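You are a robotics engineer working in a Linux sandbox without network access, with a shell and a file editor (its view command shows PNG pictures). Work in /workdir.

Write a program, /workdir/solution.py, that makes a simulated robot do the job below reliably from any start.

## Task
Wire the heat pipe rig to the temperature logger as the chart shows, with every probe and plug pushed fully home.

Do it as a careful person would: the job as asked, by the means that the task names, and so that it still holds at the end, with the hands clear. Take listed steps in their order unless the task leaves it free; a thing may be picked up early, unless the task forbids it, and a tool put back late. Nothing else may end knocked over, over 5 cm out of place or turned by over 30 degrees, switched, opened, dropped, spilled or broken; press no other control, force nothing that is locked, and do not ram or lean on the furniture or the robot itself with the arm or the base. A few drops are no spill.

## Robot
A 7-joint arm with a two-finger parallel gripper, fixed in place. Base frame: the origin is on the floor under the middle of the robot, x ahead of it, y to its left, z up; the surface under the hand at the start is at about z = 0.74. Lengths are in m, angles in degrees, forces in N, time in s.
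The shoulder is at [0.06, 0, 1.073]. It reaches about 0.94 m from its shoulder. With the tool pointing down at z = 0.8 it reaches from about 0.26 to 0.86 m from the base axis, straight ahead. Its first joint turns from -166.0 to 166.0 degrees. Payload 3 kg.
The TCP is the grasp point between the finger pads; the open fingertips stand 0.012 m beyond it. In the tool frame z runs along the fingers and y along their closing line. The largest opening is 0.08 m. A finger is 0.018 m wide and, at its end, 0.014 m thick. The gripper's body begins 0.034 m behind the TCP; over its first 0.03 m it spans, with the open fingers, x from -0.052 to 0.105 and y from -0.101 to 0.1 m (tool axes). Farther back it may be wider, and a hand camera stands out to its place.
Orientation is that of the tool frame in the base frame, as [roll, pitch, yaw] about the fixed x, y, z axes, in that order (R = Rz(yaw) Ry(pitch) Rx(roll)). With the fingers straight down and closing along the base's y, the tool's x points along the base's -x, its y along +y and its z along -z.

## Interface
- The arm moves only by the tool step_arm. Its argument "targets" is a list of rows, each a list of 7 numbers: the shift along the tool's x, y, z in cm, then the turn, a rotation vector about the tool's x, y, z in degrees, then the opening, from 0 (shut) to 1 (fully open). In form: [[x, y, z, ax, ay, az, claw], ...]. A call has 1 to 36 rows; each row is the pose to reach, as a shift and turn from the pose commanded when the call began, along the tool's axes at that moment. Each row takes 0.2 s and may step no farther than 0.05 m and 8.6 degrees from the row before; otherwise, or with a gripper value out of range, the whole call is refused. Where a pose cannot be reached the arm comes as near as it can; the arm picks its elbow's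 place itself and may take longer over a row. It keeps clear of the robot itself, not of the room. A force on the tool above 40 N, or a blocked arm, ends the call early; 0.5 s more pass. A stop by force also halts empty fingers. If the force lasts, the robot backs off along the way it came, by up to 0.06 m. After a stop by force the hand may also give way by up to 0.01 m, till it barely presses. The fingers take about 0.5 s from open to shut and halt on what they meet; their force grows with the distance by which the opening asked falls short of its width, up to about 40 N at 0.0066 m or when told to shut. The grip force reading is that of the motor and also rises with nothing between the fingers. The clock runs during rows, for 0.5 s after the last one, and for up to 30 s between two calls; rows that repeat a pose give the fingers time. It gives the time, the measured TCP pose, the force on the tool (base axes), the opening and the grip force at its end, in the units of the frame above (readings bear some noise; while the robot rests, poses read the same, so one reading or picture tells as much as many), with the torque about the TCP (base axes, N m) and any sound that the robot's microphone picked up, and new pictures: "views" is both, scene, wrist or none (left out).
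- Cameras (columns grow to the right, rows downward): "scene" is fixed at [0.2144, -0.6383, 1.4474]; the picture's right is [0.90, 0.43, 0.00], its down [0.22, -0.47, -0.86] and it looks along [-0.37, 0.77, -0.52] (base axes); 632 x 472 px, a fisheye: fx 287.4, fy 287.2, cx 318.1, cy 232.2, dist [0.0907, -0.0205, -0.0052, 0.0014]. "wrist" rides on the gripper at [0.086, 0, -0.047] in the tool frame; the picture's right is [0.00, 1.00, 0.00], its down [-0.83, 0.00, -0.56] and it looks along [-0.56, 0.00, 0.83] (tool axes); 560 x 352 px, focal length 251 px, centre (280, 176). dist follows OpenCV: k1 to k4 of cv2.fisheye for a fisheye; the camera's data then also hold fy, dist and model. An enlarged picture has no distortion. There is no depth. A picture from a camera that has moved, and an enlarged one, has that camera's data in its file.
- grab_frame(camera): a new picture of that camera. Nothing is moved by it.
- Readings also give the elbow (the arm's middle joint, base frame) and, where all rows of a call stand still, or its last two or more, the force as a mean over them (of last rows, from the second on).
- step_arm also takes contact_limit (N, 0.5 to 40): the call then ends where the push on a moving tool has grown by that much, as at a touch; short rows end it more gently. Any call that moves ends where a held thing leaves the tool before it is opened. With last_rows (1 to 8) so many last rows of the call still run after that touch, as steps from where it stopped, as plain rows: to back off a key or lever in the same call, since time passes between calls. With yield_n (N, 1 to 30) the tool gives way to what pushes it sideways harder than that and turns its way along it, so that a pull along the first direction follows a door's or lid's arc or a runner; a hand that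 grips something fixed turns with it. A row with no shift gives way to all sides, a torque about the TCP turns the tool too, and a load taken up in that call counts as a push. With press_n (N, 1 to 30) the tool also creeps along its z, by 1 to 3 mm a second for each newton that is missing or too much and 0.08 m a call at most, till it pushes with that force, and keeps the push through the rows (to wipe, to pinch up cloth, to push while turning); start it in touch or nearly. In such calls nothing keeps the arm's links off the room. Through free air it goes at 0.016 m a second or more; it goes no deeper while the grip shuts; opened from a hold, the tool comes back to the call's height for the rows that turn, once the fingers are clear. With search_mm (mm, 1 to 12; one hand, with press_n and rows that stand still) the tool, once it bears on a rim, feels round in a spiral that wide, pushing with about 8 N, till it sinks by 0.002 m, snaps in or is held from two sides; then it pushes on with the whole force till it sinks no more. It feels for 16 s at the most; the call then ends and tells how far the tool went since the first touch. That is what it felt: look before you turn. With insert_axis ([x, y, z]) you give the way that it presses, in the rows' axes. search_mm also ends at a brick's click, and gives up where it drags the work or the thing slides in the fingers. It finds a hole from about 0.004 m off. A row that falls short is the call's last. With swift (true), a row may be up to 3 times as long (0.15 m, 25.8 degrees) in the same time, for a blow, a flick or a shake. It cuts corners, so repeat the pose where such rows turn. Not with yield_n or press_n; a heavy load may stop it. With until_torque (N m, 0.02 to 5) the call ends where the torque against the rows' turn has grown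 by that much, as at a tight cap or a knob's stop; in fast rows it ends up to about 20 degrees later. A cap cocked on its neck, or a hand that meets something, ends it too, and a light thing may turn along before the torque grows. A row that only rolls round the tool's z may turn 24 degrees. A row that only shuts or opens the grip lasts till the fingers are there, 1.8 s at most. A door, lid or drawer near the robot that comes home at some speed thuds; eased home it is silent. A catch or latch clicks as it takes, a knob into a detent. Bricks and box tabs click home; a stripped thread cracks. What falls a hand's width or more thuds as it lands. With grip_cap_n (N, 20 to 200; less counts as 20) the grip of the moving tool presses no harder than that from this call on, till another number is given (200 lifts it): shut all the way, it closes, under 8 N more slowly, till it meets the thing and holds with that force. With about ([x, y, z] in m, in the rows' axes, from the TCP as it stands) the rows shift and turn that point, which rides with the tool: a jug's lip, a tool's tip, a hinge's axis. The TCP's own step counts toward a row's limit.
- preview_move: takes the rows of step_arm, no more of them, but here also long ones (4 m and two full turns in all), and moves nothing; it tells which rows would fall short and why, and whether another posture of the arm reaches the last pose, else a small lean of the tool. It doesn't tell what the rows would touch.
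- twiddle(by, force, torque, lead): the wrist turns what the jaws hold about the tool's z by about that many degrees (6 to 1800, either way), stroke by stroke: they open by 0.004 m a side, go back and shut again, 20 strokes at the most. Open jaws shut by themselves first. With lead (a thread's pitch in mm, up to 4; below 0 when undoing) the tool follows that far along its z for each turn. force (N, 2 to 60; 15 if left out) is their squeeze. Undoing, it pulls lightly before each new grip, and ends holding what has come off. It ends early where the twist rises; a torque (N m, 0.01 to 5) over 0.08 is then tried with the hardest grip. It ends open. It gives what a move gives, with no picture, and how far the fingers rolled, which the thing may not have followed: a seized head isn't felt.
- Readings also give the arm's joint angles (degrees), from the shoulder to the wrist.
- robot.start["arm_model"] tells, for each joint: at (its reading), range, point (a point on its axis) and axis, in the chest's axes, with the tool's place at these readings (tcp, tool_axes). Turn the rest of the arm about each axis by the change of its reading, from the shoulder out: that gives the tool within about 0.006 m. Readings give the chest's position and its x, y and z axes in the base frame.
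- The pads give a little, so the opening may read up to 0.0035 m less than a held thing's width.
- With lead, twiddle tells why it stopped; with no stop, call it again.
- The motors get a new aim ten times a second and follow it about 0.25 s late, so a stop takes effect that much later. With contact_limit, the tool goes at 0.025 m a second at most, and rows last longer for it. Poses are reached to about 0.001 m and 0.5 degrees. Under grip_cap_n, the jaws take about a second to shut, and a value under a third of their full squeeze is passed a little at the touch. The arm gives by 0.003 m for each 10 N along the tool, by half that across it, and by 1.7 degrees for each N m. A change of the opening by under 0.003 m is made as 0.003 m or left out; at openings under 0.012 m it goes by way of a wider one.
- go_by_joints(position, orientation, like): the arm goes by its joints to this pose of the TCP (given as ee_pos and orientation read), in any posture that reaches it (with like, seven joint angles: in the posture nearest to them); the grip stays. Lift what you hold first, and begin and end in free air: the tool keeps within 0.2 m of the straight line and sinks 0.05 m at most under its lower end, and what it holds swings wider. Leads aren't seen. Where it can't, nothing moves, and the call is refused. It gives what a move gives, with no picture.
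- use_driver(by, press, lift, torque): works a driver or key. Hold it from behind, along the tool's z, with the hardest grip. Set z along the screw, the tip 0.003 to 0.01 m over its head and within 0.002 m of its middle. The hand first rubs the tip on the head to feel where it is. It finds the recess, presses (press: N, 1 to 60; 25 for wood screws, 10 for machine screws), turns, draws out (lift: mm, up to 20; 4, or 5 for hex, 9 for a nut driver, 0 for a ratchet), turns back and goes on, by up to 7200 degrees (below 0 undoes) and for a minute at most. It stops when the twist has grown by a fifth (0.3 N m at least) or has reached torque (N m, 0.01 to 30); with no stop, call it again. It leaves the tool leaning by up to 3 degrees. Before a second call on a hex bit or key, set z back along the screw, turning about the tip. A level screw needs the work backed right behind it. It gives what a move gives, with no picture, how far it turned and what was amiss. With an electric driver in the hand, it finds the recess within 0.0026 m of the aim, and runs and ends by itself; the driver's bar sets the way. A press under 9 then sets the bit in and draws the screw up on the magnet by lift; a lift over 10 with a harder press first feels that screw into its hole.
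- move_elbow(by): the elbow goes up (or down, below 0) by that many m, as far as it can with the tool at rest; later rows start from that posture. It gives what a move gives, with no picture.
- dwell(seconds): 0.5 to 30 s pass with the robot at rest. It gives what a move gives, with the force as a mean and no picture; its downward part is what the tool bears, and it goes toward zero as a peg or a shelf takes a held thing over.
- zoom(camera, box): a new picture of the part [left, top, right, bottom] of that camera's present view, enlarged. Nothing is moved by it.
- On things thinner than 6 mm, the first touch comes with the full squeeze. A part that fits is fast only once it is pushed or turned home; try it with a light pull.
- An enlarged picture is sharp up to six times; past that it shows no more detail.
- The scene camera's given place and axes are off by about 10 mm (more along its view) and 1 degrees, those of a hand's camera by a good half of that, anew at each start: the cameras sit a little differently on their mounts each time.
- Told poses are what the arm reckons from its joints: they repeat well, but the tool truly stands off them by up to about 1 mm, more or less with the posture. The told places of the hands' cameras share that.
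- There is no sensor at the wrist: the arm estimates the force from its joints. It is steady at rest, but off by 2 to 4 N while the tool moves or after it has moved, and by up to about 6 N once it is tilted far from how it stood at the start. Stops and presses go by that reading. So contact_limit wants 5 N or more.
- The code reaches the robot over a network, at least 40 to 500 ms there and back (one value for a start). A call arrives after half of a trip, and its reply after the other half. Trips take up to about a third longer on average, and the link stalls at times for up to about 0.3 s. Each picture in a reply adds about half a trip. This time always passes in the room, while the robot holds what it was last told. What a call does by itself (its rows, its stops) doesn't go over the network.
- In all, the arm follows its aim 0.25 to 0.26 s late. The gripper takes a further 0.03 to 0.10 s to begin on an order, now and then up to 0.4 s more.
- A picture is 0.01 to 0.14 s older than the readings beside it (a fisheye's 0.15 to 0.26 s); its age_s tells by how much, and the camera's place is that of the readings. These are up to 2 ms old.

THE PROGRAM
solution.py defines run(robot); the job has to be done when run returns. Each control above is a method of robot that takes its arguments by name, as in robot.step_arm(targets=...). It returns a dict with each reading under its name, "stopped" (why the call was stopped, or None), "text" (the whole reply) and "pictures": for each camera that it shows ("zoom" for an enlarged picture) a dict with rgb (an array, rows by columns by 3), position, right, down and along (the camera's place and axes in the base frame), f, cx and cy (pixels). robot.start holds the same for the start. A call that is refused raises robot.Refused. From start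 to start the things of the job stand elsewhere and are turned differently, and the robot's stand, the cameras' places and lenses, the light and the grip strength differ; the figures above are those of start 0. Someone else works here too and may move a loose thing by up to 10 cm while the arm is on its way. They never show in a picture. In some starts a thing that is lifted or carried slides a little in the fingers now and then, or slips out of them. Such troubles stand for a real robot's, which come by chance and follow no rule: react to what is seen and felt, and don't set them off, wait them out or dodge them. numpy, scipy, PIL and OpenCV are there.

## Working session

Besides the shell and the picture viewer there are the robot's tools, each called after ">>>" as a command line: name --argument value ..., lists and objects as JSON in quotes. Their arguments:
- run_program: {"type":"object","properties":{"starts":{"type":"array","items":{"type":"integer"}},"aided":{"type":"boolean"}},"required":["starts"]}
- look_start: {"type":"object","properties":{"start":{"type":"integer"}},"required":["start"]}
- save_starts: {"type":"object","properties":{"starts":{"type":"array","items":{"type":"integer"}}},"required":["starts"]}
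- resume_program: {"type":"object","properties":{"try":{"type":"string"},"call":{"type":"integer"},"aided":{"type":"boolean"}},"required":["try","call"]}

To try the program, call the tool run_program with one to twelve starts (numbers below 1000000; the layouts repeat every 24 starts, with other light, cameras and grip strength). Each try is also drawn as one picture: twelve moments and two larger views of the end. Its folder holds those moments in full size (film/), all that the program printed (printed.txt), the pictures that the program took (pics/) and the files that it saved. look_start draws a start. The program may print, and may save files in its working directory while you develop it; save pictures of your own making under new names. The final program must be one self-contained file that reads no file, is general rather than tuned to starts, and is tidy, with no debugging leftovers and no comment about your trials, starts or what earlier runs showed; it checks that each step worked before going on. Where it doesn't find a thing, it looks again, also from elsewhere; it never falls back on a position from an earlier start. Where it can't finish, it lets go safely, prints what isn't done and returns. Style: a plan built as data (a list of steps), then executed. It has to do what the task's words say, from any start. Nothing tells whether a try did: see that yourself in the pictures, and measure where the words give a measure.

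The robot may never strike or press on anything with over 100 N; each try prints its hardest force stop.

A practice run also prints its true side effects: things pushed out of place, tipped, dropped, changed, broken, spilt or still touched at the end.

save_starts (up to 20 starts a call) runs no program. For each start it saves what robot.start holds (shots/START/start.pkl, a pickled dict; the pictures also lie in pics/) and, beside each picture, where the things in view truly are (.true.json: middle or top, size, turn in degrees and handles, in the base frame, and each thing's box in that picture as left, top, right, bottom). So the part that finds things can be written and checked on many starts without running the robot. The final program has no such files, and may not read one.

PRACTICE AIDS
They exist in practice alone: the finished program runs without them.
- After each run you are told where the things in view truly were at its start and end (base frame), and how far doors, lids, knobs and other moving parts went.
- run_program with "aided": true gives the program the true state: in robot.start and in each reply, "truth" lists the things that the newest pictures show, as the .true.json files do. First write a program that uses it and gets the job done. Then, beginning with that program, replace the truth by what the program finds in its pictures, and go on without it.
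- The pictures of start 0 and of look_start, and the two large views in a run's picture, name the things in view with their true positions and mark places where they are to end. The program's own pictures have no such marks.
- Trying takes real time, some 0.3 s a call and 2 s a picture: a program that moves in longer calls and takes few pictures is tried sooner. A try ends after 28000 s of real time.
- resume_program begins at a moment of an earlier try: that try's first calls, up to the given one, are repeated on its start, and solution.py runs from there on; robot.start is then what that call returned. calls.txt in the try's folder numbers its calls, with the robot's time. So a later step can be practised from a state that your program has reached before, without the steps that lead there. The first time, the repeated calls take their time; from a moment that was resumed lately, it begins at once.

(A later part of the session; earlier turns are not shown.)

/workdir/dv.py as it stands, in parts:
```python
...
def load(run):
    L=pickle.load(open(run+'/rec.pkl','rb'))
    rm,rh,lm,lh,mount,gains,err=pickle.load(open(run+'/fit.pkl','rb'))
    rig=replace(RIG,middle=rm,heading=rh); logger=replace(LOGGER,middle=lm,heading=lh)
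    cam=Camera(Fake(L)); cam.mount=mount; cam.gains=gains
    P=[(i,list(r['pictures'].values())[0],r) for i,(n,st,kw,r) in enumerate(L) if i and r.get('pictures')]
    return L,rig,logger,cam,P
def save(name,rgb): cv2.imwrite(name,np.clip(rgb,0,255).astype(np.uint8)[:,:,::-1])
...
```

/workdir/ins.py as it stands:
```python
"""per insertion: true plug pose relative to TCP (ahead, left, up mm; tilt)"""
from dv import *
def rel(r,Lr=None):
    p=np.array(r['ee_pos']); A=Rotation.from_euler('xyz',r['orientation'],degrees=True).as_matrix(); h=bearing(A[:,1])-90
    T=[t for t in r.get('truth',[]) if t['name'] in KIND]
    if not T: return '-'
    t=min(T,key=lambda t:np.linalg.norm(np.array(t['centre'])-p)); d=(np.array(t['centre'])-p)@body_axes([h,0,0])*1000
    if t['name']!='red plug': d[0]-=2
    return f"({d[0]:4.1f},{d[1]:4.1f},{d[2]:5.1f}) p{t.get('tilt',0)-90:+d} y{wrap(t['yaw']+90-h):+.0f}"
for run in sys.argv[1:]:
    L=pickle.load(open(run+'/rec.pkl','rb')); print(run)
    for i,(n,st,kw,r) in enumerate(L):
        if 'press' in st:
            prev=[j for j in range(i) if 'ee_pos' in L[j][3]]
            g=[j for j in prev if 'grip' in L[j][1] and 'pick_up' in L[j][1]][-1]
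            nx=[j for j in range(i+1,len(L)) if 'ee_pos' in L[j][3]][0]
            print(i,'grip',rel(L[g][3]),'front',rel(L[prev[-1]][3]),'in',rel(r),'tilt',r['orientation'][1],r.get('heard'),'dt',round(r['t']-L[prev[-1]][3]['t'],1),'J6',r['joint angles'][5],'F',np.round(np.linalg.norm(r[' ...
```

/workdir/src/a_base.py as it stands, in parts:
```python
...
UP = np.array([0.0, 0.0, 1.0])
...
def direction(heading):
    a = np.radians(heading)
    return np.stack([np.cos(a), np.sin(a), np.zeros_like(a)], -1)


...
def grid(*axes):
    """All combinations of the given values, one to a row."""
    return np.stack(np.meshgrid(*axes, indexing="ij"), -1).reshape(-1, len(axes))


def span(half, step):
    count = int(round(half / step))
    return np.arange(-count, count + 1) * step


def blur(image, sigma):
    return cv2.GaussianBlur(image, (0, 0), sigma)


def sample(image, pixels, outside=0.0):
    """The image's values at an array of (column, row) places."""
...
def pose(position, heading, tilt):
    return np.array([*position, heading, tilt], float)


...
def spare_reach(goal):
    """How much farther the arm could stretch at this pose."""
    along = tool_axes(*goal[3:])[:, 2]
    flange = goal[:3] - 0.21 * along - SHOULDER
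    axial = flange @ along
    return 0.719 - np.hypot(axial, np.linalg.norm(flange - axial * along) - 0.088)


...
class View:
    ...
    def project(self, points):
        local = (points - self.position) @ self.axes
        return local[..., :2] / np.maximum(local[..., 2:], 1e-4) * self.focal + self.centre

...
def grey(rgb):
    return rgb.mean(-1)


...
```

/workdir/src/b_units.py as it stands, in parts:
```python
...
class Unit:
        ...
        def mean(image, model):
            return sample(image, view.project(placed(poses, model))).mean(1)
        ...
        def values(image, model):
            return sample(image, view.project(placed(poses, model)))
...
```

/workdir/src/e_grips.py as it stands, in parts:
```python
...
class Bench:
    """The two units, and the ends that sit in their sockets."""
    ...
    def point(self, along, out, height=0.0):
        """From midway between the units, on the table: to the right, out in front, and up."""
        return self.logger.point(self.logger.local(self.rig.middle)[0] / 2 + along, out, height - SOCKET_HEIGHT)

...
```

>>> run_program --starts '[2,3,0,11,13,14]' --aided true

```text
start 2: the program crashed; ended at 1109 s after 730 calls; force stops 6, the hardest at 46 N; side effects: none; picture: runs/012_start2/film.png
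truly, at the start (base frame, m): heater lead middle [0.683, 0.245, 0.743]; red plug middle [0.509, 0.438, 0.748], turned 42.0 degrees; red plug middle [0.856, 0.051, 0.748], turned -138.0 degrees; thermocouple lead middle [0.66, 0.171, 0.743]; steel probe middle [0.459, 0.339, 0.748], turned 54.0 degrees; yellow plug middle [0.85, -0.009, 0.748], turned -134.0 degrees; thermocouple lead middle [0.601, 0.264, 0.743]; steel probe middle [0.403, 0.435, 0.748], turned 48.0 degrees; yellow plug middle [0.79, 0.084, 0.748], turned -148.0 degrees; thermocouple lead middle [0.612, 0.113, 0.743]; steel probe middle [0.422, 0.293, 0.748], turned 48.0 degrees; yellow plug middle [0.801, -0.068, 0.748], turned -134.0 degrees; thermocouple lead middle [0.501, 0.206, 0.743]; steel probe middle [0.347, 0.417, 0.748], turned 36.0 degrees; yellow plug middle [0.656, -0.006, 0.748], turned -144.0 degrees
truly, at the end (base frame, m): heater lead middle [0.582, 0.269, 0.756]; red plug middle [0.777, 0.212, 0.782], turned -45.0 degrees; thermocouple lead middle [0.627, 0.201, 0.757]; yellow plug middle [0.815, 0.178, 0.782], turned -45.0 degrees; thermocouple lead middle [0.649, 0.23, 0.763]; yellow plug middle [0.85, 0.143, 0.782], turned -45.0 degrees; thermocouple lead middle [0.64, 0.141, 0.751]; yellow plug middle [0.813, -0.029, 0.748], turned -114.0 degrees; thermocouple lead middle [0.504, 0.205, 0.743]; steel probe middle [0.35, 0.414, 0.748], turned 44.0 degrees; yellow plug middle [0.656, -0.007, 0.748], turned -144.0 degrees
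e -> 5.8 10 False 
Trying again: the yellow plug did not go into CH 4.
   costs [[90, 4], [90, 90], [6, 90]] [85.  0. 83.]
CH 4 miss [ 6.  -0.2 -1.1] False -> 5.6 4 False -> 4.4 5 False 
Trying again: the yellow plug did not go into CH 4.
   costs [[90, 4], [90, 90], [7, 90]] [85.  0. 82.]
moved yellow plug -90 -10 [0.273 0.141] [0.288 0.16 ]
   costs [[90, 3], [90, 90], [5, 90]] [86.  0. 84.]
CH 4 miss [ 6.5 -0.4 -0.3] False -> 6.5 6 False -> 6.0 7 False 
Trying again: the yellow plug did not go into CH 4.
   costs [[90, 4], [90, 90], [7, 90]] [85.  0. 82.]
CH 4 miss [ 6.6 -0.6 -0.2] False -> 5.9 9 False -> 5.8 8 False 
Trying again: the arm was held up (stopped in row 3: the force on the tool passed its limit at 43 N (the readings are from after the stop); the commanded pose is now the measured one).
   costs [[90, 4], [90, 90], [8, 90]] [85.  0. 81.]
moved yellow plug -90 -5 [0.272 0.136] [0.287 0.16 ]
   costs [[90, 4], [90, 90], [6, 90]] [85.  0. 83.]
CH 4 miss [ 6.5 -0.3  0.2] False -> 6.5 5 False -> 6.0 9 False 
Trying again: the yellow plug did not go into CH 4.
   costs [[90, 5], [90, 90], [7, 90]] [84.  0. 82.]
CH 4 miss [ 6.4  0.  -1.5] False -> 5.7 4 False -> 4.4 7 False 
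Trying again: the yellow plug did not go into CH 4.
   costs [[90, 4], [90, 90], [7, 90]] [85.  0. 82.]
moved yellow plug -90 -5 [0.273 0.137] [0.288 0.16 ]
   costs [[90, 5], [90, 90], [6, 90]] [84.  0. 83.]
CH 4 miss [ 7.  -0.1 -0.9] False -> 6.0 6 False -> 5.3 11 False 
Trying again: the yellow plug did not go into CH 4.
   costs [[90, 4], [90, 90], [8, 87]] [85.  0. 81.]
CH 4 miss [ 5.4 -0.2  0.2] False -> 5.3 7 False -> 4.7 11 False 
Trying again: the yellow plug did not go into CH 4.
   costs [[90, 4], [90, 90], [90, 90], [7, 77]] [85.  0.  0. 82.]
Trying again: there is no free place for the yellow plug.
   costs [[90, 4], [90, 90], [8, 52]] [85.  0. 81.]
moved yellow plug -90 0 [0.264 0.162] [0.264 0.16 ]
Traceback (most recent call last):
  File "solution.py", line 1221, in run
    _run(_REC)
    ~~~~^^^^^^
  File "solution.py", line 1198, in run
    job.connect(*pair)
    ~~~~~~~~~~~^^^^^^^
  File "solution.py", line 1188, in connect
    raise Trouble(f"{rig_socket.label} is not wired to {logger_socket.label}")
<run_path>.Trouble: C is not wired to CH 4

start 3: the program crashed; ended at 872 s after 582 calls; force stops 0; side effects: none; picture: runs/012_start3/film.png
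truly, at the start (base frame, m): heater lead middle [0.666, 0.197, 0.743]; red plug middle [0.456, 0.351, 0.748], turned 59.0 degrees; red plug middle [0.874, 0.042, 0.748], turned -126.0 degrees; thermocouple lead middle [0.555, 0.243, 0.744]; steel probe middle [0.341, 0.391, 0.748], turned 55.0 degrees; yellow plug middle [0.76, 0.083, 0.748], turned -131.0 degrees; thermocouple lead middle [0.491, 0.212, 0.744]; steel probe middle [0.276, 0.363, 0.748], turned 55.0 degrees; yellow plug middle [0.705, 0.062, 0.748], turned -128.0 degrees; thermocouple lead middle [0.539, 0.234, 0.743]; steel probe middle [0.401, 0.455, 0.748], turned 33.0 degrees; yellow plug middle [0.677, 0.012, 0.748], turned -142.0 degrees; thermocouple lead middle [0.524, 0.084, 0.743]; steel probe middle [0.332, 0.263, 0.748], turned 47.0 degrees; yellow plug middle [0.715, -0.095, 0.748], turned -133.0 degrees
truly, at the end (base frame, m): heater lead middle [0.586, 0.272, 0.755]; red plug middle [0.527, 0.463, 0.782], turned -45.0 degrees; red plug middle [0.778, 0.212, 0.782], turned -45.0 degrees; thermocouple lead middle [0.649, 0.227, 0.762]; steel probe middle [0.567, 0.425, 0.782], turned -44.0 degrees; yellow plug middle [0.85, 0.143, 0.782], turned -45.0 degrees; thermocouple lead middle [0.65, 0.131, 0.75]; steel probe middle [0.645, 0.348, 0.782], turned -45.0 degrees; yellow plug middle [0.814, -0.031, 0.748], turned -81.0 degrees; thermocouple lead middle [0.626, 0.213, 0.76]; steel probe middle [0.606, 0.387, 0.782], turned -45.0 degrees; yellow plug middle [0.815, 0.178, 0.782], turned -45.0 degrees; thermocouple lead middle [0.524, 0.084, 0.743]; steel probe middle [0.332, 0.263, 0.748], turned 47.0 degrees; yellow plug middle [0.715, -0.095, 0.748], turned -133.0 degrees
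1.]
B miss [-0.2  0.6 -0.7] True -> -0.1 25 True 
   costs [[30, 5, 90], [90, 90, 3], [54, 36, 90]] [ 7. 86.  7.]
CH 1 miss [ 4.3  0.4 -0.1] False -> 0.4 27 True 
   costs [[4, 90], [90, 4]] [85. 85.]
C miss [-0.8  0.6 -0.2] True -> -0.9 27 True 
   costs [[90, 4], [15, 90]] [85. 74.]
CH 4 miss [ 6.7  0.7 -0. ] False -> 6.3 6 False -> 5.1 14 False 
Trying again: the yellow plug did not go into CH 4.
   costs [[3, 90], [90, 7]] [86. 82.]
CH 4 miss [ 4.3  0.7 -0.8] False -> 3.7 8 False -> 3.2 15 False 
Trying again: the yellow plug did not go into CH 4.
   costs [[90, 3], [9, 90]] [86. 80.]
moved yellow plug -90 0 [0.266 0.145] [0.281 0.16 ]
   costs [[3, 90], [90, 6]] [86. 83.]
CH 4 miss [5.5 0.2 0.2] False -> 5.1 6 False -> 4.8 7 False 
Trying again: the yellow plug did not go into CH 4.
   costs [[90, 3], [90, 90], [8, 90]] [86.  0. 81.]
CH 4 miss [ 5.6  0.8 -0.6] False -> 5.1 12 False -> 4.4 13 False 
Trying again: the yellow plug did not go into CH 4.
   costs [[90, 2], [9, 90]] [87. 80.]
moved yellow plug -90 0 [0.266 0.145] [0.281 0.16 ]
   costs [[3, 90], [90, 90], [90, 7]] [86.  0. 82.]
CH 4 miss [ 5.1  0.6 -0.1] False -> 5.1 14 False -> 5.1 15 False 
Trying again: the yellow plug did not go into CH 4.
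   costs [[90, 4], [90, 90], [8, 90]] [85.  0. 81.]
moved yellow plug -90 -5 [0.267 0.144] [0.282 0.16 ]
   costs [[3, 90], [90, 6]] [86. 83.]
CH 4 miss [4.5 0.1 0.3] False -> 4.0 10 False -> 3.9 6 False 
Trying again: the yellow plug did not go into CH 4.
   costs [[90, 4], [9, 90]] [85. 80.]
moved yellow plug -90 -5 [0.267 0.142] [0.282 0.16 ]
   costs [[3, 90], [90, 7]] [86. 82.]
CH 4 miss [ 3.7  0.1 -1.9] False -> 3.7 7 False -> 2.9 10 False 
Trying again: the yellow plug did not go into CH 4.
   costs [[90, 3], [8, 90]] [86. 81.]
Trying again: the fingers hold 0 mm instead of 30 mm.
   costs [[90, 2], [8, 90]] [87. 81.]
Trying again: the fingers met something beside the yellow plug.
Traceback (most recent call last):
  File "solution.py", line 1221, in run
    _run(_REC)
    ~~~~^^^^^^
  File "solution.py", line 1198, in run
    job.connect(*pair)
    ~~~~~~~~~~~^^^^^^^
  File "solution.py", line 1188, in connect
    raise Trouble(f"{rig_socket.label} is not wired to {logger_socket.label}")
<run_path>.Trouble: C is not wired to CH 4

start 0: the program ran to its end; ended at 765 s after 424 calls; force stops 2, the hardest at 46 N; side effects: none; picture: runs/012_start0/film.png
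truly, at the start (base frame, m): heater lead middle [0.521, 0.337, 0.743]; red plug middle [0.364, 0.544, 0.748], turned 37.0 degrees; red plug middle [0.679, 0.131, 0.748], turned -143.0 degrees; thermocouple lead middle [0.65, 0.215, 0.743]; steel probe middle [0.475, 0.41, 0.748], turned 43.0 degrees; yellow plug middle [0.824, 0.019, 0.748], turned -138.0 degrees; thermocouple lead middle [0.486, 0.282, 0.743]; steel probe middle [0.327, 0.49, 0.748], turned 37.0 degrees; yellow plug middle [0.645, 0.074, 0.748], turned -143.0 degrees; thermocouple lead middle [0.546, 0.12, 0.743]; steel probe middle [0.34, 0.283, 0.748], turned 52.0 degrees; yellow plug middle [0.751, -0.043, 0.748], turned -128.0 degrees; thermocouple lead middle [0.48, 0.064, 0.743]; steel probe middle [0.287, 0.241, 0.748], turned 48.0 degrees; yellow plug middle [0.673, -0.113, 0.748], turned -132.0 degrees
truly, at the end (base frame, m): heater lead middle [0.476, 0.304, 0.756]; red plug middle [0.42, 0.498, 0.781], turned -44.0 degrees; red plug middle [0.672, 0.247, 0.782], turned -45.0 degrees; thermocouple lead middle [0.537, 0.222, 0.756]; steel probe middle [0.5, 0.422, 0.782], turned -45.0 degrees; yellow plug middle [0.709, 0.213, 0.782], turned -45.0 degrees; thermocouple lead middle [0.542, 0.262, 0.764]; steel probe middle [0.461, 0.461, 0.782], turned -45.0 degrees; yellow plug middle [0.744, 0.178, 0.782], turned -46.0 degrees; thermocouple lead middle [0.613, 0.181, 0.765]; steel probe middle [0.539, 0.383, 0.782], turned -45.0 degrees; yellow plug middle [0.814, 0.107, 0.782], turned -45.0 degrees; thermocouple lead middle [0.593, 0.157, 0.759]; steel probe middle [0.578, 0.344, 0.782], turned -45.0 degrees; yellow plug middle [0.779, 0.143, 0.782], turned -45.0 degrees
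moved steel probe 90 0 [-0.341  0.086] [-0.356  0.159]
moved yellow plug -90 0 [0.34  0.068] [0.4  0.16]
moved steel probe 90 0 [-0.098  0.043] [-0.113  0.159]
moved red plug 90 0 [-0.354  0.022] [-0.414  0.159]
HEATER miss [ 1.2 -1.4 -1.6] False -> 0.4 25 True 
moved red plug -90 0 [0.09  0.092] [0.12  0.224]
SUPPLY miss [ 2.4 -2.  -0.4] False -> -1.0 20 True 
   costs [[90, 27, 37, 4], [90, 6, 90, 90], [90, 43, 3, 29], [3, 90, 90, 90]] [58. 83. 58. 86.]
A miss [ 3.8 -1.  -0.7] False -> -0.3 27 True 
   costs [[90, 3, 90, 90], [46, 90, 3, 30], [90, 90, 90, 90], [14, 90, 90, 90]] [86. 26.  0. 75.]
CH 2 miss [ 2.8 -0.8 -0.6] False -> -0.1 25 True 
   costs [[90, 3, 31], [3, 90, 90], [90, 48, 4]] [71. 86. 71.]
B miss [ 4.4 -0.5 -3.7] False -> 2.4 33 True 
   costs [[21, 46, 7], [3, 90, 21], [90, 90, 90], [90, 90, 90], [90, 6, 90]] [32. 32.  0.  0. 83.]
moved yellow plug 180 5 [0.291 0.118] [0.321 0.16 ]
   costs [[17, 6, 35], [3, 19, 85], [90, 70, 8]] [27. 27. 81.]
CH 1 miss [ 8.5 -1.2 -6.2] False -> 8.2 6 False -> 8.2 9 False 
Trying again: the yellow plug did not go into CH 1.
   costs [[15, 6, 38], [4, 17, 44], [90, 90, 12]] [22. 22. 77.]
CH 1 miss [ 3.9 -0.6  0.2] False -> -0.4 26 True 
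   costs [[16, 6], [3, 16]] [22. 22.]
C miss [ 1.2 -0.8 -1.2] True -> 0.9 32 True 
   costs [[3, 90], [90, 6]] [86. 83.]
CH 4 miss [-0.6 -0.8 -2. ] False -> -3.4 17 True 
   costs [[4]] [85.]
D miss [ 5.3 -0.7 -0.1] False -> 1.1 28 True 
   costs [[90], [90], [4]] [ 0.  0. 85.]
CH 3 miss [ 3.8 -0.7 -0.2] False -> -0.3 26 True

start 11: the program ran to its end; ended at 604 s after 359 calls; force stops 0; side effects: none; picture: runs/012_start11/film.png
truly, at the start (base frame, m): heater lead middle [0.287, 0.605, 0.743]; red plug middle [0.029, 0.637, 0.748], turned 83.0 degrees; red plug middle [0.544, 0.574, 0.748], turned -97.0 degrees; thermocouple lead middle [0.382, 0.637, 0.743]; steel probe middle [0.12, 0.636, 0.748], turned 90.0 degrees; yellow plug middle [0.644, 0.639, 0.748], turned -90.0 degrees; thermocouple lead middle [0.232, 0.505, 0.743]; steel probe middle [-0.029, 0.522, 0.748], turned 86.0 degrees; yellow plug middle [0.494, 0.489, 0.748], turned -94.0 degrees; thermocouple lead middle [0.287, 0.44, 0.743]; steel probe middle [0.025, 0.445, 0.748], turned 89.0 degrees; yellow plug middle [0.548, 0.434, 0.748], turned -91.0 degrees; thermocouple lead middle [0.197, 0.367, 0.743]; steel probe middle [-0.065, 0.369, 0.748], turned 89.0 degrees; yellow plug middle [0.459, 0.364, 0.748], turned -91.0 degrees
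truly, at the end (base frame, m): heater lead middle [0.183, 0.563, 0.757]; red plug middle [-0.005, 0.65, 0.782], turned 0.0 degrees; red plug middle [0.35, 0.648, 0.782], turned 0.0 degrees; thermocouple lead middle [0.278, 0.563, 0.756]; steel probe middle [0.105, 0.652, 0.782], turned 0.0 degrees; yellow plug middle [0.4, 0.652, 0.782], turned 0.0 degrees; thermocouple lead middle [0.245, 0.57, 0.757]; steel probe middle [0.05, 0.652, 0.782], turned 0.0 degrees; yellow plug middle [0.45, 0.652, 0.782], turned 0.0 degrees; thermocouple lead middle [0.355, 0.561, 0.76]; steel probe middle [0.16, 0.652, 0.782], turned 0.0 degrees; yellow plug middle [0.55, 0.652, 0.782], turned 0.0 degrees; thermocouple lead middle [0.359, 0.531, 0.757]; steel probe middle [0.215, 0.652, 0.782], turned 0.0 degrees; yellow plug middle [0.5, 0.652, 0.782], turned 0.0 degrees
moved steel probe 90 0 [-0.154  0.03 ] [-0.154  0.184]
moved yellow plug -90 -5 [0.323 0.033] [0.368 0.16 ]
moved red plug 90 5 [-0.249  0.027] [-0.264  0.176]
moved red plug -90 0 [0.241 0.09 ] [0.331 0.192]
HEATER miss [-1.2  0.3 -0.6] True -> -1.4 25 True 
SUPPLY miss [ 1.4  0.1 -1.8] False -> -2.4 24 True 
   costs [[90, 90, 9, 90], [90, 90, 31, 5], [3, 90, 90, 90], [90, 3, 90, 90]] [80. 84. 86. 86.]
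A miss [-0.3  0.5 -0.9] True -> -1.4 22 True 
   costs [[90, 90, 32, 5], [90, 4, 90, 90], [3, 90, 90, 90], [90, 90, 90, 90], [90, 90, 15, 90]] [84. 85. 86.  0. 74.]
CH 2 miss [1.1 0.9 0.1] False -> -0.2 23 True 
   costs [[3, 90, 90], [90, 3, 90], [90, 90, 6], [90, 90, 90]] [86. 86. 83.  0.]
B miss [ 3.8  0.4 -1.7] False -> -0.5 24 True 
   costs [[90, 4, 90], [3, 90, 90], [90, 90, 90], [90, 90, 8]] [85. 86.  0. 81.]
CH 1 miss [1.6 0.6 0.6] True -> 1.4 29 True 
   costs [[90, 3], [4, 90], [90, 90]] [86. 85.  0.]
C miss [0.8 0.6 0.1] True -> -1.1 23 True 
   costs [[3, 90], [90, 90], [90, 90], [90, 6]] [86.  0.  0. 83.]
CH 4 miss [ 0.9  0.5 -0.6] True -> 0.8 28 True 
   costs [[4]] [85.]
D miss [-0.9  0.4 -1. ] True -> -1.3 18 True 
   costs [[90], [7]] [ 0. 82.]
CH 3 miss [-0.2  0.7 -0.9] True -> 0.2 21 True

start 13: the program crashed; ended at 831 s after 524 calls; force stops 1, the hardest at 43 N; side effects: none; picture: runs/012_start13/film.png
truly, at the start (base frame, m): heater lead middle [0.665, 0.218, 0.744]; red plug middle [0.47, 0.386, 0.748], turned 48.0 degrees; red plug middle [0.873, 0.064, 0.748], turned -127.0 degrees; thermocouple lead middle [0.61, 0.283, 0.743]; steel probe middle [0.453, 0.492, 0.748], turned 38.0 degrees; yellow plug middle [0.777, 0.088, 0.748], turned -126.0 degrees; thermocouple lead middle [0.703, 0.149, 0.745]; steel probe middle [0.566, 0.37, 0.748], turned 28.0 degrees; yellow plug middle [0.849, -0.068, 0.748], turned -147.0 degrees; thermocouple lead middle [0.599, 0.102, 0.744]; steel probe middle [0.417, 0.289, 0.748], turned 43.0 degrees; yellow plug middle [0.775, -0.091, 0.748], turned -137.0 degrees; thermocouple lead middle [0.546, 0.16, 0.743]; steel probe middle [0.392, 0.36, 0.748], turned 53.0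 degrees; yellow plug middle [0.699, -0.046, 0.748], turned -141.0 degrees
truly, at the end (base frame, m): heater lead middle [0.581, 0.269, 0.756]; thermocouple lead middle [0.649, 0.225, 0.757]; yellow plug middle [0.85, 0.143, 0.782], turned -45.0 degrees; thermocouple lead middle [0.628, 0.22, 0.756]; yellow plug middle [0.814, 0.177, 0.782], turned -45.0 degrees; thermocouple lead middle [0.652, 0.127, 0.746]; steel probe middle [0.444, 0.272, 0.748], turned 62.0 degrees; yellow plug middle [0.774, -0.09, 0.748], turned -168.0 degrees; thermocouple lead middle [0.702, 0.141, 0.752]; yellow plug middle [0.905, 0.055, 0.748], turned -60.0 degrees; wiring chart middle [0.893, 0.432, 0.918], turned -41.0 degrees; thermocouple wire spool middle [1.245, 0.17, 0.76], turned -30.0 degrees; thermocouple wire spool middle [1.294, 0.092, 0.76], turned -75.0 degrees
0. 75.]
CH 2 miss [-0.3  1.  -0.6] True -> -0.3 29 True 
   costs [[5, 19, 34], [29, 32, 3], [29, 7, 31], [90, 90, 90]] [35. 53. 35.  0.]
B miss [-0.2  0.9 -1.2] True -> -0.1 15 True 
   costs [[6, 90, 35], [31, 90, 3], [90, 17, 90]] [56. 56. 72.]
CH 1 miss [2.5 0.7 1.1] False -> 2.7 33 False -> -1.5 -7 True 
   costs [[5, 34], [30, 3]] [56. 56.]
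C miss [ 0.8  1.7 -0.2] True -> 0.6 29 True 
   costs [[37, 4, 36], [8, 15, 20]] [33. 12.]
CH 4 miss [5.  0.8 0.6] False -> 4.6 9 False -> 4.0 12 False 
Trying again: the yellow plug did not go into CH 4.
   costs [[16, 4], [90, 90], [9, 10]] [13.  0. 13.]
moved yellow plug -90 -5 [0.275 0.153] [0.29 0.16]
   costs [[5, 6], [90, 90], [9, 8]] [2. 0. 2.]
CH 4 miss [7.3 0.8 1.3] False -> 7.3 4 False -> 7.3 14 False 
Trying again: the yellow plug did not go into CH 4.
   costs [[18, 4], [90, 90], [11, 11]] [14.  0. 14.]
CH 4 miss [ 8.1  1.6 -0.2] False -> 8.0 14 False -> 7.9 23 False 
Trying again: the yellow plug did not go into CH 4.
   costs [[17, 4], [10, 11]] [15. 15.]
Trying again: the yellow plug has moved.
   costs [[17, 4], [90, 90], [11, 12]] [13.  0. 13.]
Trying again: the yellow plug has moved.
   costs [[17, 4], [90, 90], [10, 11]] [15.  0. 15.]
Trying again: the yellow plug has moved.
   costs [[16, 4], [10, 10]] [13. 13.]
Trying again: the fingers hold 0 mm instead of 30 mm.
   costs [[12, 4], [90, 90], [9, 9]] [8. 0. 8.]
moved yellow plug -90 -5 [0.29  0.135] [0.305 0.16 ]
   costs [[7, 4], [9, 9]] [3. 3.]
Trying again: the fingers met something beside the yellow plug.
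   costs [[8, 4], [8, 9]] [5. 5.]
CH 4 miss [5.5 1.5 0.9] False -> 5.4 15 False -> 5.2 16 False 
Trying again: the yellow plug did not go into CH 4.
   costs [[17, 4], [90, 90], [11, 11]] [13.  0. 13.]
Trying again: there is no free place for the yellow plug.
   costs [[24, 4], [90, 90], [9, 9]] [20.  0. 20.]
CH 4 miss [ 6.1 -1.3  3.7] False -> -6.2 3 False -> -6.9 5 False 
Traceback (most recent call last):
  File "solution.py", line 1221, in run
    _run(_REC)
    ~~~~^^^^^^
  File "solution.py", line 1198, in run
    job.connect(*pair)
    ~~~~~~~~~~~^^^^^^^
  File "solution.py", line 1188, in connect
    raise Trouble(f"{rig_socket.label} is not wired to {logger_socket.label}")
<run_path>.Trouble: C is not wired to CH 4

start 14: the program ran to its end; ended at 443 s after 311 calls; force stops 1, the hardest at 40 N; side effects: none; picture: runs/012_start14/film.png
truly, at the start (base frame, m): heater lead middle [0.575, 0.299, 0.743]; red plug middle [0.777, 0.139, 0.748], turned -130.0 degrees; thermocouple lead middle [0.578, 0.319, 0.744]; yellow plug middle [0.734, 0.112, 0.75], turned -138.0 degrees; thermocouple lead middle [0.653, 0.164, 0.743]; steel probe middle [0.443, 0.321, 0.748], turned 53.0 degrees; yellow plug middle [0.864, 0.008, 0.748], turned -127.0 degrees; thermocouple lead middle [0.53, 0.152, 0.743]; steel probe middle [0.339, 0.331, 0.748], turned 47.0 degrees; yellow plug middle [0.721, -0.027, 0.748], turned -133.0 degrees; thermocouple lead middle [0.502, 0.123, 0.743]; steel probe middle [0.313, 0.304, 0.748], turned 46.0 degrees; yellow plug middle [0.691, -0.059, 0.748], turned -134.0 degrees
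truly, at the end (base frame, m): heater lead middle [0.545, 0.305, 0.756]; red plug middle [0.491, 0.498, 0.782], turned -45.0 degrees; red plug middle [0.742, 0.247, 0.782], turned -45.0 degrees; thermocouple lead middle [0.613, 0.264, 0.764]; steel probe middle [0.532, 0.461, 0.782], turned -45.0 degrees; yellow plug middle [0.814, 0.178, 0.782], turned -45.0 degrees; thermocouple lead middle [0.594, 0.235, 0.757]; steel probe middle [0.571, 0.422, 0.782], turned -45.0 degrees; yellow plug middle [0.779, 0.213, 0.782], turned -45.0 degrees; thermocouple lead middle [0.684, 0.181, 0.765]; steel probe middle [0.61, 0.383, 0.782], turned -45.0 degrees; yellow plug middle [0.885, 0.107, 0.782], turned -45.0 degrees; thermocouple lead middle [0.664, 0.157, 0.759]; steel probe middle [0.648, 0.344, 0.782], turned -45.0 degrees; yellow plug middle [0.85, 0.143, 0.782], turned -45.0 degrees
moved steel probe 90 0 [-0.351  0.077] [-0.381  0.16 ]
moved red plug -90 0 [0.173 0.067] [0.188 0.16 ]
HEATER miss [ 3.3 -0.1 -0.7] True -> 2.7 35 True 
SUPPLY miss [-3.2 -0.  -0.8] True -> -3.1 25 True 
   costs [[6, 90, 90, 90], [90, 84, 3, 90], [90, 3, 75, 90], [29, 90, 90, 4]] [83. 86. 86. 85.]
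A miss [ 1.6 -0.1  0.1] True -> 1.5 33 True 
   costs [[90, 80, 4, 90], [90, 3, 72, 90], [32, 90, 90, 5], [13, 90, 90, 90]] [85. 86. 84. 76.]
CH 2 miss [ 2.4  0.1 -0.3] True -> 2.2 31 True 
   costs [[90, 90, 4], [3, 85, 90], [73, 3, 90]] [85. 86. 86.]
B miss [ 4.8  0.2 -0.3] False -> 0.7 28 True 
   costs [[74, 4, 90], [3, 83, 90], [90, 90, 5]] [85. 86. 84.]
CH 1 miss [3.4 0.1 0.1] False -> -0.0 23 True 
   costs [[76, 3], [4, 75]] [86. 85.]
C miss [ 1.5 -0.  -0. ] True -> 1.2 32 True 
   costs [[2, 78], [67, 5]] [87. 84.]
CH 4 miss [ 4.6  0.2 -0.1] False -> 0.7 29 True 
   costs [[3]] [86.]
D miss [ 4.   0.3 -0.2] False -> 0.8 26 True 
   costs [[5]] [84.]
CH 3 miss [ 1.6 -0.1  0.3] True -> 1.4 30 True
```

```bash
cd /workdir && python ins.py runs/012_start3 | cut -c1-200 | head -14; python - <<'E'
import pickle
L=pickle.load(open('runs/012_start3/rec.pkl','rb'))
p=[i for i,x in enumerate(L) if 'press' in x[1]]
print(p)
i=p[7]
for j in range(i-2,i+3):
    if 'ee_pos' in L[j][3]: print(j, L[j][3]['text'][:900].replace('\n',' | '),'\n')
E
```

```text
runs/012_start3
63 grip ( 1.9, 0.4, -9.3) p+0 y+1 front ( 1.9, 0.2, -9.1) p+0 y+1 in ( 2.1,-0.1, -9.8) p-1 y+0 tilt 3.5 snap dt 4.5 J6 31.5 F 4.0
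102 grip ( 5.1, 0.2, -7.3) p+0 y+1 front ( 5.2, 0.4, -7.6) p+0 y+0 in ( 5.2,-0.1, -7.6) p-1 y+0 tilt 22.3 snap dt 4.5 J6 20.1 F 2.0
143 grip ( 2.4, 0.3, -5.6) p+0 y+0 front ( 1.7,-0.1, -6.2) p+3 y+0 in ( 1.8, 0.4, -5.8) p+1 y+0 tilt 3.1 snap dt 8.3 J6 33.4 F 3.0
169 grip ( 4.0, 0.0,-12.5) p+0 y+0 front ( 4.6, 0.2,-12.5) p+0 y+0 in ( 4.2, 0.6,-11.8) p-2 y+0 tilt 21.6 None dt 4.4 J6 30.5 F 2.0
211 grip ( 1.8, 0.7, -6.7) p+0 y+0 front ( 2.0,-0.0, -6.6) p+2 y+0 in ( 2.0, 0.2, -6.5) p+1 y+0 tilt 3.4 snap dt 4.7 J6 32.9 F 1.0
236 grip ( 6.0, 0.0,-10.8) p+0 y+1 front ( 5.8, 0.8,-10.4) p+0 y+0 in ( 5.7,-0.2,-10.8) p-1 y+0 tilt 21.9 None dt 4.2 J6 23.8 F 2.0
260 grip ( 1.7,-0.1, -5.8) p+0 y-0 front ( 0.8, 0.4, -6.0) p+0 y+0 in ( 1.6, 0.1, -6.0) p-1 y-0 tilt 4.4 snap dt 4.7 J6 33.2 F 3.0
285 grip ( 7.3, 0.0, -7.4) p+0 y+1 front ( 6.8, 0.2, -7.6) p+0 y+0 in ( 7.3, 0.2, -7.7) p+0 y+1 tilt 22.7 None dt 10.3 J6 50.0 F 9.0
313 grip ( 4.1, 0.0,-12.0) p-2 y+0 front ( 3.8, 0.1,-11.6) p-1 y+1 in ( 4.2, 0.9,-11.5) p-2 y+1 tilt 23.1 None dt 9.3 J6 52.3 F 8.0
361 grip ( 5.7, 0.2, -7.3) p-1 y-0 front ( 5.8, 0.1, -6.9) p-1 y+0 in ( 5.4, 0.4, -6.5) p-1 y+0 tilt 22.7 None dt 9.7 J6 51.2 F 8.0
389 grip ( 4.9, 0.6,-11.7) p-2 y+0 front ( 6.3, 0.4,-11.5) p-2 y+0 in ( 5.6, 1.0,-11.3) p-2 y+0 tilt 22.8 None dt 9.4 J6 52.4 F 9.0
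435 grip ( 6.8,-0.1,-11.3) p-2 y+1 front ( 6.6, 0.7,-10.8) p-1 y+0 in ( 7.1, 0.2,-10.8) p-2 y+1 tilt 22.6 None dt 10.0 J6 50.6 F 10.0
486 grip ( 4.9, 0.4,-11.3) p-1 y-1 front ( 5.6, 0.8,-10.5) p-1 y-2 in ( 5.8, 0.3,-11.4) p-1 y-1 tilt 22.9 None dt 9.8 J6 52.2 F 11.0
[63, 102, 143, 169, 211, 236, 260, 285, 313, 361, 389, 435, 486, 537]
283 t: 392.8 | ee_pos: [0.9009, 0.0527, 0.7896] | orientation: [-179.9, 22.9, -135.3] | contact_force: [0.6, -0.4, 0.9] | ft_torque: [-0.05, -0.1, 0.13] | grip_width: 0.0232 | grasp_force: 42.7 | joint angles: [-6.8, 74.8, 17.1, 46.8, 0.8, 43.6, -49.6] | elbow: [0.3861, -0.014, 1.079] | joints allow a turn about the tool's z of: [180.0, -170.0] | chest position: [0.0001, -0.0001, 1.073] | chest axes: [[1.0, 0.0, 0.0], [0.0, 1.0, 0.0], [0.0, 0.0, 1.0]] 

285 t: 403.1 | ee_pos: [0.9105, 0.0613, 0.7897] | orientation: [-179.9, 22.7, -135.5] | contact_force: [-5.9, -6.2, 1.3] | mean force: [-5.31, -5.14, 1.3] | ft_torque: [0.07, -0.26, 0.02] | grip_width: 0.0232 | grasp_force: 43.3 | joint angles: [-3.8, 82.1, 16.5, 32.6, 0.3, 50.0, -48.4] | elbow: [0.3852, 0.002, 1.0379] | out of reach, approached as far as the arm can: row 10 (row 10: the arm is stretched; short by 0.0 m and 0.0 degrees) | joints allow a turn about the tool's z of: [0.0, 0.0] | the tool went since the first touch: [0.001, 0.0013, 0.0001] | chest position: [0.0, -0.0002, 1.073] | chest axes: [[1.0, 0.0, 0.0001], [0.0, 1.0, 0.0001], [-0.0001, -0.0001, 1.0]] 

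286 t: 404.2 | ee_pos: [0.9107, 0.0616, 0.7897] | orientation: [179.7, 22.7, -135.7] | contact_force: [-2.0, -7.2, -2.0] | ft_torque: [0.0, -0.37, -0.15] | grip_width: 0.0232 | grasp_force: 42.9 | joint angles: [-3.4, 83.9, 16.7, 29.1, 0.4, 51.9, -48.4] | elbow: [0.383, 0.005, 1.0281] | out of reach, approached as far as the arm can: row 2 (row 2: the arm is stretched; short by 0.004 m and 0.0 degrees) | joints allow a turn about the tool's z of: [170.0, -160.0] | chest position: [0.0001, -0.0002, 1.073] | chest axes: [[1.0, 0.0, 0.0], [0.0, 1.0, 0.0002], [0.0, -0.0002, 1.0]] 

287 t: 406.4 | ee_pos: [0.9115, 0.0626, 0.7896] | orientation: [179.9, 22.8, -135.6] | contact_force: [-7.9, -11.3, 0.9] | ft_torque: [0.01, -0.31, -0.09] | grip_width: 0.0232 | grasp_force: 42.8 | joint angles: [-2.9, 85.5, 16.8, 26.2, 0.1, 53.0, -48.4] | elbow: [0.382, 0.008, 1.0188] | joints allow a turn about the tool's z of: [0.0, 0.0] | chest position: [0.0, -0.0003, 1.073] | chest axes: [[1.0, 0.0, 0.0001], [0.0, 1.0, 0.0003], [-0.0001, -0.0003, 1.0]] 
```

```bash
cd /workdir && python - <<'E' 2>&1 | cut -c1-200 | head -40
from dv import *
L=pickle.load(open('runs/012_start3/rec.pkl','rb'))
print([ (j['range']) for j in L[0][3]['arm_model']['joints']] if 'joints' in L[0][3]['arm_model'] else L[0][3]['arm_model'])
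print('at failure',spare_reach(np.array([0.9115,0.0626,0.7896,45,23])))
c=np.array([0.921,0.072,0.782])-0.002*direction(45)
for tilt in (23,25,27,30,35,40):
    print(tilt,[round(spare_reach(pose(c+(b)*direction(45)+0.008*UP,45,tilt))*1000,1) for b in (-0.019,-0.010,-0.005,0.0,0.005)])
E
python ins.py runs/012_start0 | cut -c1-200 | head -14
python - <<'E'
import pickle,cv2,numpy as np
import os
os.chdir('/workdir')
ims=[]
for s in (0,9,11,13):
    L=pickle.load(open(f'runs/009_start{s}/rec.pkl','rb'))
    P=[(i,n,list(r['pictures'].values())[0]) for i,(n,st,kw,r) in enumerate(L) if i and r.get('pictures')]
    k=[j for j,(i,n,p) in enumerate(P) if n=='zoom'][0]
    ims.append(np.hstack([P[k-1][2]['rgb'][::-1,::-1,::-1],P[k][2]['rgb'][::-1,::-1,::-1]]))
cv2.imwrite('v/a.png',np.vstack(ims))
E
```

```text
{'at': [25.49, -8.71, -37.08, 131.81, -6.33, 55.32, -7.65], 'range': [[-164.0, 164.0], [-99.0, 99.0], [-164.0, 164.0], [6.0, 174.0], [-164.0, 164.0], [-33.0, 179.0], [-209.0, 119.0]], 'point': [[0.06,
at failure 0.0010306517869312914
23 [np.float64(6.5), np.float64(0.1), np.float64(-3.5), np.float64(-7.1), np.float64(-10.7)]
25 [np.float64(9.9), np.float64(3.5), np.float64(-0.1), np.float64(-3.6), np.float64(-7.2)]
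27 [np.float64(13.1), np.float64(6.7), np.float64(3.2), np.float64(-0.4), np.float64(-3.9)]
30 [np.float64(17.5), np.float64(11.2), np.float64(7.7), np.float64(4.2), np.float64(0.6)]
35 [np.float64(24.0), np.float64(17.8), np.float64(14.3), np.float64(10.8), np.float64(7.3)]
40 [np.float64(29.4), np.float64(23.2), np.float64(19.8), np.float64(16.3), np.float64(12.8)]
runs/012_start0
122 grip ( 0.4, 0.6, -7.1) p+0 y-1 front ( 0.3, 0.0, -8.0) p+4 y+0 in (-0.1,-0.0, -8.4) p+2 y+0 tilt 1.9 None dt 10.9 J6 29.0 F 3.0
164 grip ( 3.4,-0.5, -7.4) p+0 y+0 front ( 3.8, 0.0, -7.1) p+0 y+0 in ( 2.9, 0.3, -7.0) p-2 y-0 tilt 21.1 None dt 9.6 J6 6.7 F 2.0
188 grip ( 1.4, 0.3, -5.8) p+0 y+0 front ( 1.0, 0.3, -6.6) p+0 y-0 in ( 0.6, 0.2, -6.5) p-1 y+0 tilt 4.2 None dt 4.7 J6 24.5 F 3.0
213 grip ( 5.1,-0.3,-11.6) p+0 y+0 front ( 5.7,-0.0,-11.0) p+0 y-1 in ( 5.1, 0.2,-11.2) p-1 y-1 tilt 21.0 None dt 4.8 J6 17.2 F 3.0
236 grip ( 3.8,-0.3,-11.6) p-3 y+0 front ( 3.5, 0.3,-12.3) p+1 y+0 in ( 2.7, 0.5,-12.5) p-2 y+1 tilt 1.9 None dt 7.4 J6 29.7 F 3.0
285 grip ( 5.0, 0.1, -7.0) p-14 y+0 front ( 4.9,-0.0, -7.6) p-14 y+0 in ( 3.6, 0.8, -7.8) p-14 y-0 tilt 21.5 None dt 14.6 J6 10.0 F 2.0
313 grip ( 4.1, 0.3,-10.8) p+0 y+0 front ( 5.1, 0.1,-10.9) p+0 y-0 in ( 4.7,-0.1,-11.4) p-1 y-0 tilt 21.6 None dt 4.7 J6 15.2 F 4.0
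337 grip ( 2.8, 0.7, -6.5) p+0 y+0 front ( 2.0, 0.3, -6.5) p+0 y+1 in ( 2.5, 0.1, -7.0) p-1 y+0 tilt 4.5 snap dt 5.9 J6 28.5 F 2.0
362 grip ( 3.9, 0.2, -7.6) p+0 y-0 front ( 3.4, 0.7, -7.5) p+0 y+0 in ( 1.3, 0.6, -8.6) p-2 y+0 tilt 21.8 None dt 6.3 J6 24.9 F 3.0
386 grip ( 2.6,-0.0, -5.5) p+0 y-0 front ( 2.7, 0.6, -5.0) p+0 y+0 in ( 2.5, 0.0, -5.9) p-1 y+0 tilt 4.3 None dt 5.2 J6 25.7 F 1.0
411 grip ( 4.6,-0.1, -7.4) p+0 y-0 front ( 4.9, 0.5, -7.1) p+0 y-1 in ( 4.9, 0.9, -7.8) p-1 y-0 tilt 22.2 None dt 4.3 J6 18.1 F 2.0
```

View /workdir/v/a.png

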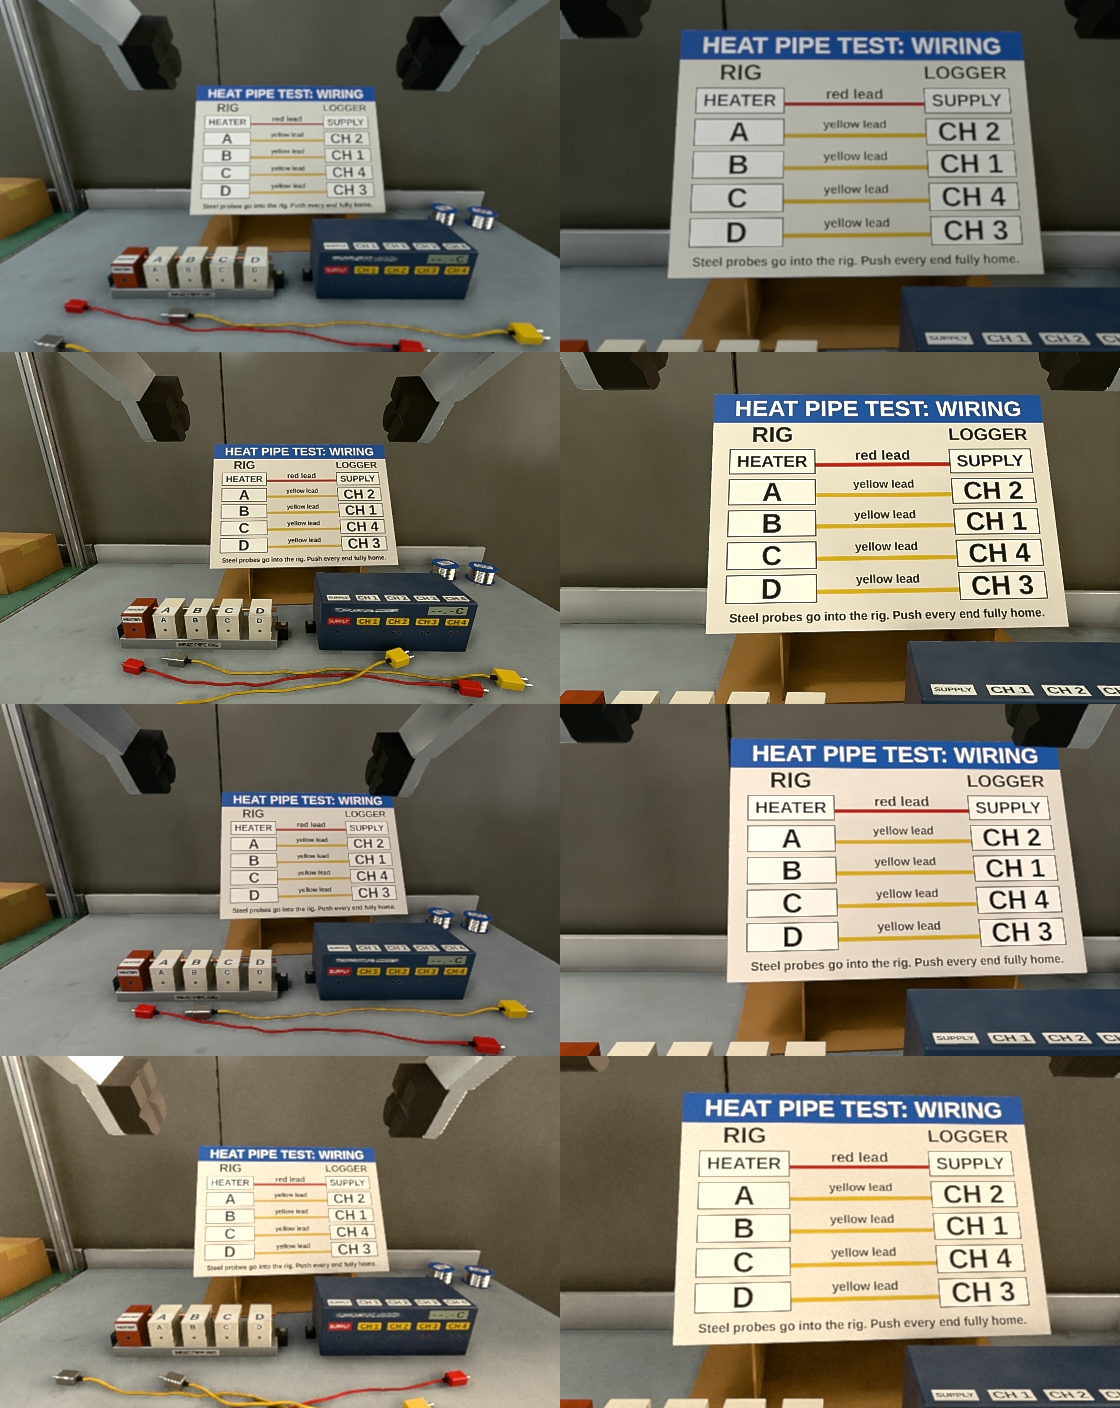

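```bash
cd /workdir && cat > src/b_zchart.py <<'E'


# ---------------------------------------------------------------- the chart

def chart_lines(sheet):
    """The ends of the chart's five coloured lines in an upright picture, from the top down; or None."""
    warmth = blur((sheet[..., 0] - sheet[..., 2]) / (sheet[..., 0] + 8), 0.8)
    thin = cv2.morphologyEx(warmth, cv2.MORPH_TOPHAT, np.ones((15, 1), np.uint8))
    _, labels, stats, _ = cv2.connectedComponentsWithStats((thin > 0.15).astype(np.uint8))
    lines = []
    for label in np.flatnonzero(stats[1:, cv2.CC_STAT_WIDTH] > 80) + 1:
        y, x = np.nonzero(labels == label)
        line = np.polyfit(x, y, 1)
        if np.std(y - np.polyval(line, x)) < 3:
            lines.append([(end, np.polyval(line, end)) for end in (x.min(), x.max())])
    lines = np.array(sorted(lines, key=lambda line: line[0][1]), np.float32).reshape(-1, 2, 2)
    for five in itertools.combinations(lines[:12], 5):
        five = np.array(five)
        uneven = np.abs(np.diff(five, 2, axis=0)).max()
        if uneven < 8 and np.diff(five[:, 0, 1]).min() > 20:
            return five
    return None


def glyph_pattern(ink):
    """The rightmost letter or digit of a mask, as a small pattern of unit length; or None."""
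    _, labels, stats, _ = cv2.connectedComponentsWithStats(ink.astype(np.uint8))
    glyphs = [(x, y, width, height, label) for label, (x, y, width, height, _) in enumerate(stats)
              if label and 0.4 * len(ink) < height < 0.95 * len(ink) and 0.3 * height < width < 1.5 * height]
    if not glyphs:
        return None
    x, y, width, height, label = max(glyphs)
    glyph = np.float32(labels[y:y + height, x:x + width] == label)
    pattern = blur(cv2.resize(glyph, (14, 20), interpolation=cv2.INTER_AREA), 1.0).ravel()
    return (pattern - pattern.mean()) / np.linalg.norm(pattern - pattern.mean())


def read_column(cells, symbols):
    """Which of the symbols each of these pictures ends with, each once; or None if unsure."""
    def drawn(symbol):
        ink = cv2.putText(np.zeros((80, 100), np.uint8), symbol, (20, 62), cv2.FONT_HERSHEY_SIMPLEX, 2, 1, 8)
        if symbol == "1":       # printed with a foot
            columns = np.flatnonzero(ink.any(0))
            cv2.line(ink, (int(columns[0]) + 2, 62), (int(columns[-1]) + 8, 62), 1, 7)
        return glyph_pattern(ink)

    seen = [glyph_pattern(cell < (np.median(cell) + np.percentile(cell, 2)) / 2) for cell in cells]
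    if any(pattern is None for pattern in seen):
        return None
    likeness = np.array(seen) @ np.array([drawn(symbol) for symbol in symbols]).T
    picks = likeness.argmax(1)
    sure = len(set(picks)) == len(symbols) and likeness.max(1).min() > 0.4
    return [symbols[pick] for pick in picks] if sure else None


def read_wiring(sheet):
    """{rig's letter: logger's channel} from the yellow rows under the red one; or None."""
    lines = chart_lines(sheet)
    if lines is None:
        return None
    to_sheet, _ = cv2.findHomography(grid(np.arange(5.0), [0.0, 1.0])[:, ::-1].copy(), lines.reshape(-1, 2))

    def cell(row, left):
        places = np.stack(np.meshgrid(left + np.linspace(0.04, 0.56, 180), row + np.linspace(-0.42, 0.32, 56)), -1)
        return sample(grey(sheet), cv2.perspectiveTransform(places, to_sheet))

    letters = read_column([cell(row, -0.6) for row in range(1, 5)], "ABCD")
    digits = read_column([cell(row, 1.0) for row in range(1, 5)], "1234")
    return dict(zip(letters, digits)) if letters and digits else None
E
cat > t11.py <<'E'
from dv import *
import builtins
rows=[]
_rc=read_column
def read_column(cells,symbols):
    rows.append(np.hstack(cells))
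    r=_rc(cells,symbols); return r
_arg=None
for s in (0,1,2,3,5,9,10,11,12,13,14,15):
    L,rig,logger,cam,P=load(f'runs/009_start{s}')
    k=[j for j,(i,p,r) in enumerate(P) if L[i][0]=='zoom'][0]
    view=cam.view(P[k][1]); b=Bench(rig,logger)
    sheet=sample(view.rgb,view.project(b.point(span(0.3,0.0008)[None],-0.15,np.arange(0.38,0.05,-0.0008)[:,None])))
    if s==13: save('v/b.png',sheet)
    print(s,read_wiring(sheet))
im=np.vstack([np.hstack(rows[i:i+2]) for i in range(0,len(rows)-1,2)])
cv2.imwrite('v/a.png',np.clip(im,0,255).astype(np.uint8))
E
python t11.py 2>&1 | tail -14 | cut -c1-200
```

```text
9 {'A': '2', 'B': '1', 'C': '4', 'D': '3'}
10 {'A': '2', 'B': '1', 'C': '4', 'D': '3'}
11 {'A': '2', 'B': '1', 'C': '4', 'D': '3'}
12 {'A': '2', 'B': '1', 'C': '4', 'D': '3'}
13 {'A': '2', 'B': '1', 'C': '4', 'D': '3'}
14 {'A': '2', 'B': '1', 'C': '4', 'D': '3'}
15 {'A': '2', 'B': '1', 'C': '4', 'D': '3'}
Traceback (most recent call last):
  File "/workdir/t11.py", line 16, in <module>
    im=np.vstack([np.hstack(rows[i:i+2]) for i in range(0,len(rows)-1,2)])
ValueError: need at least one array to concatenate
```

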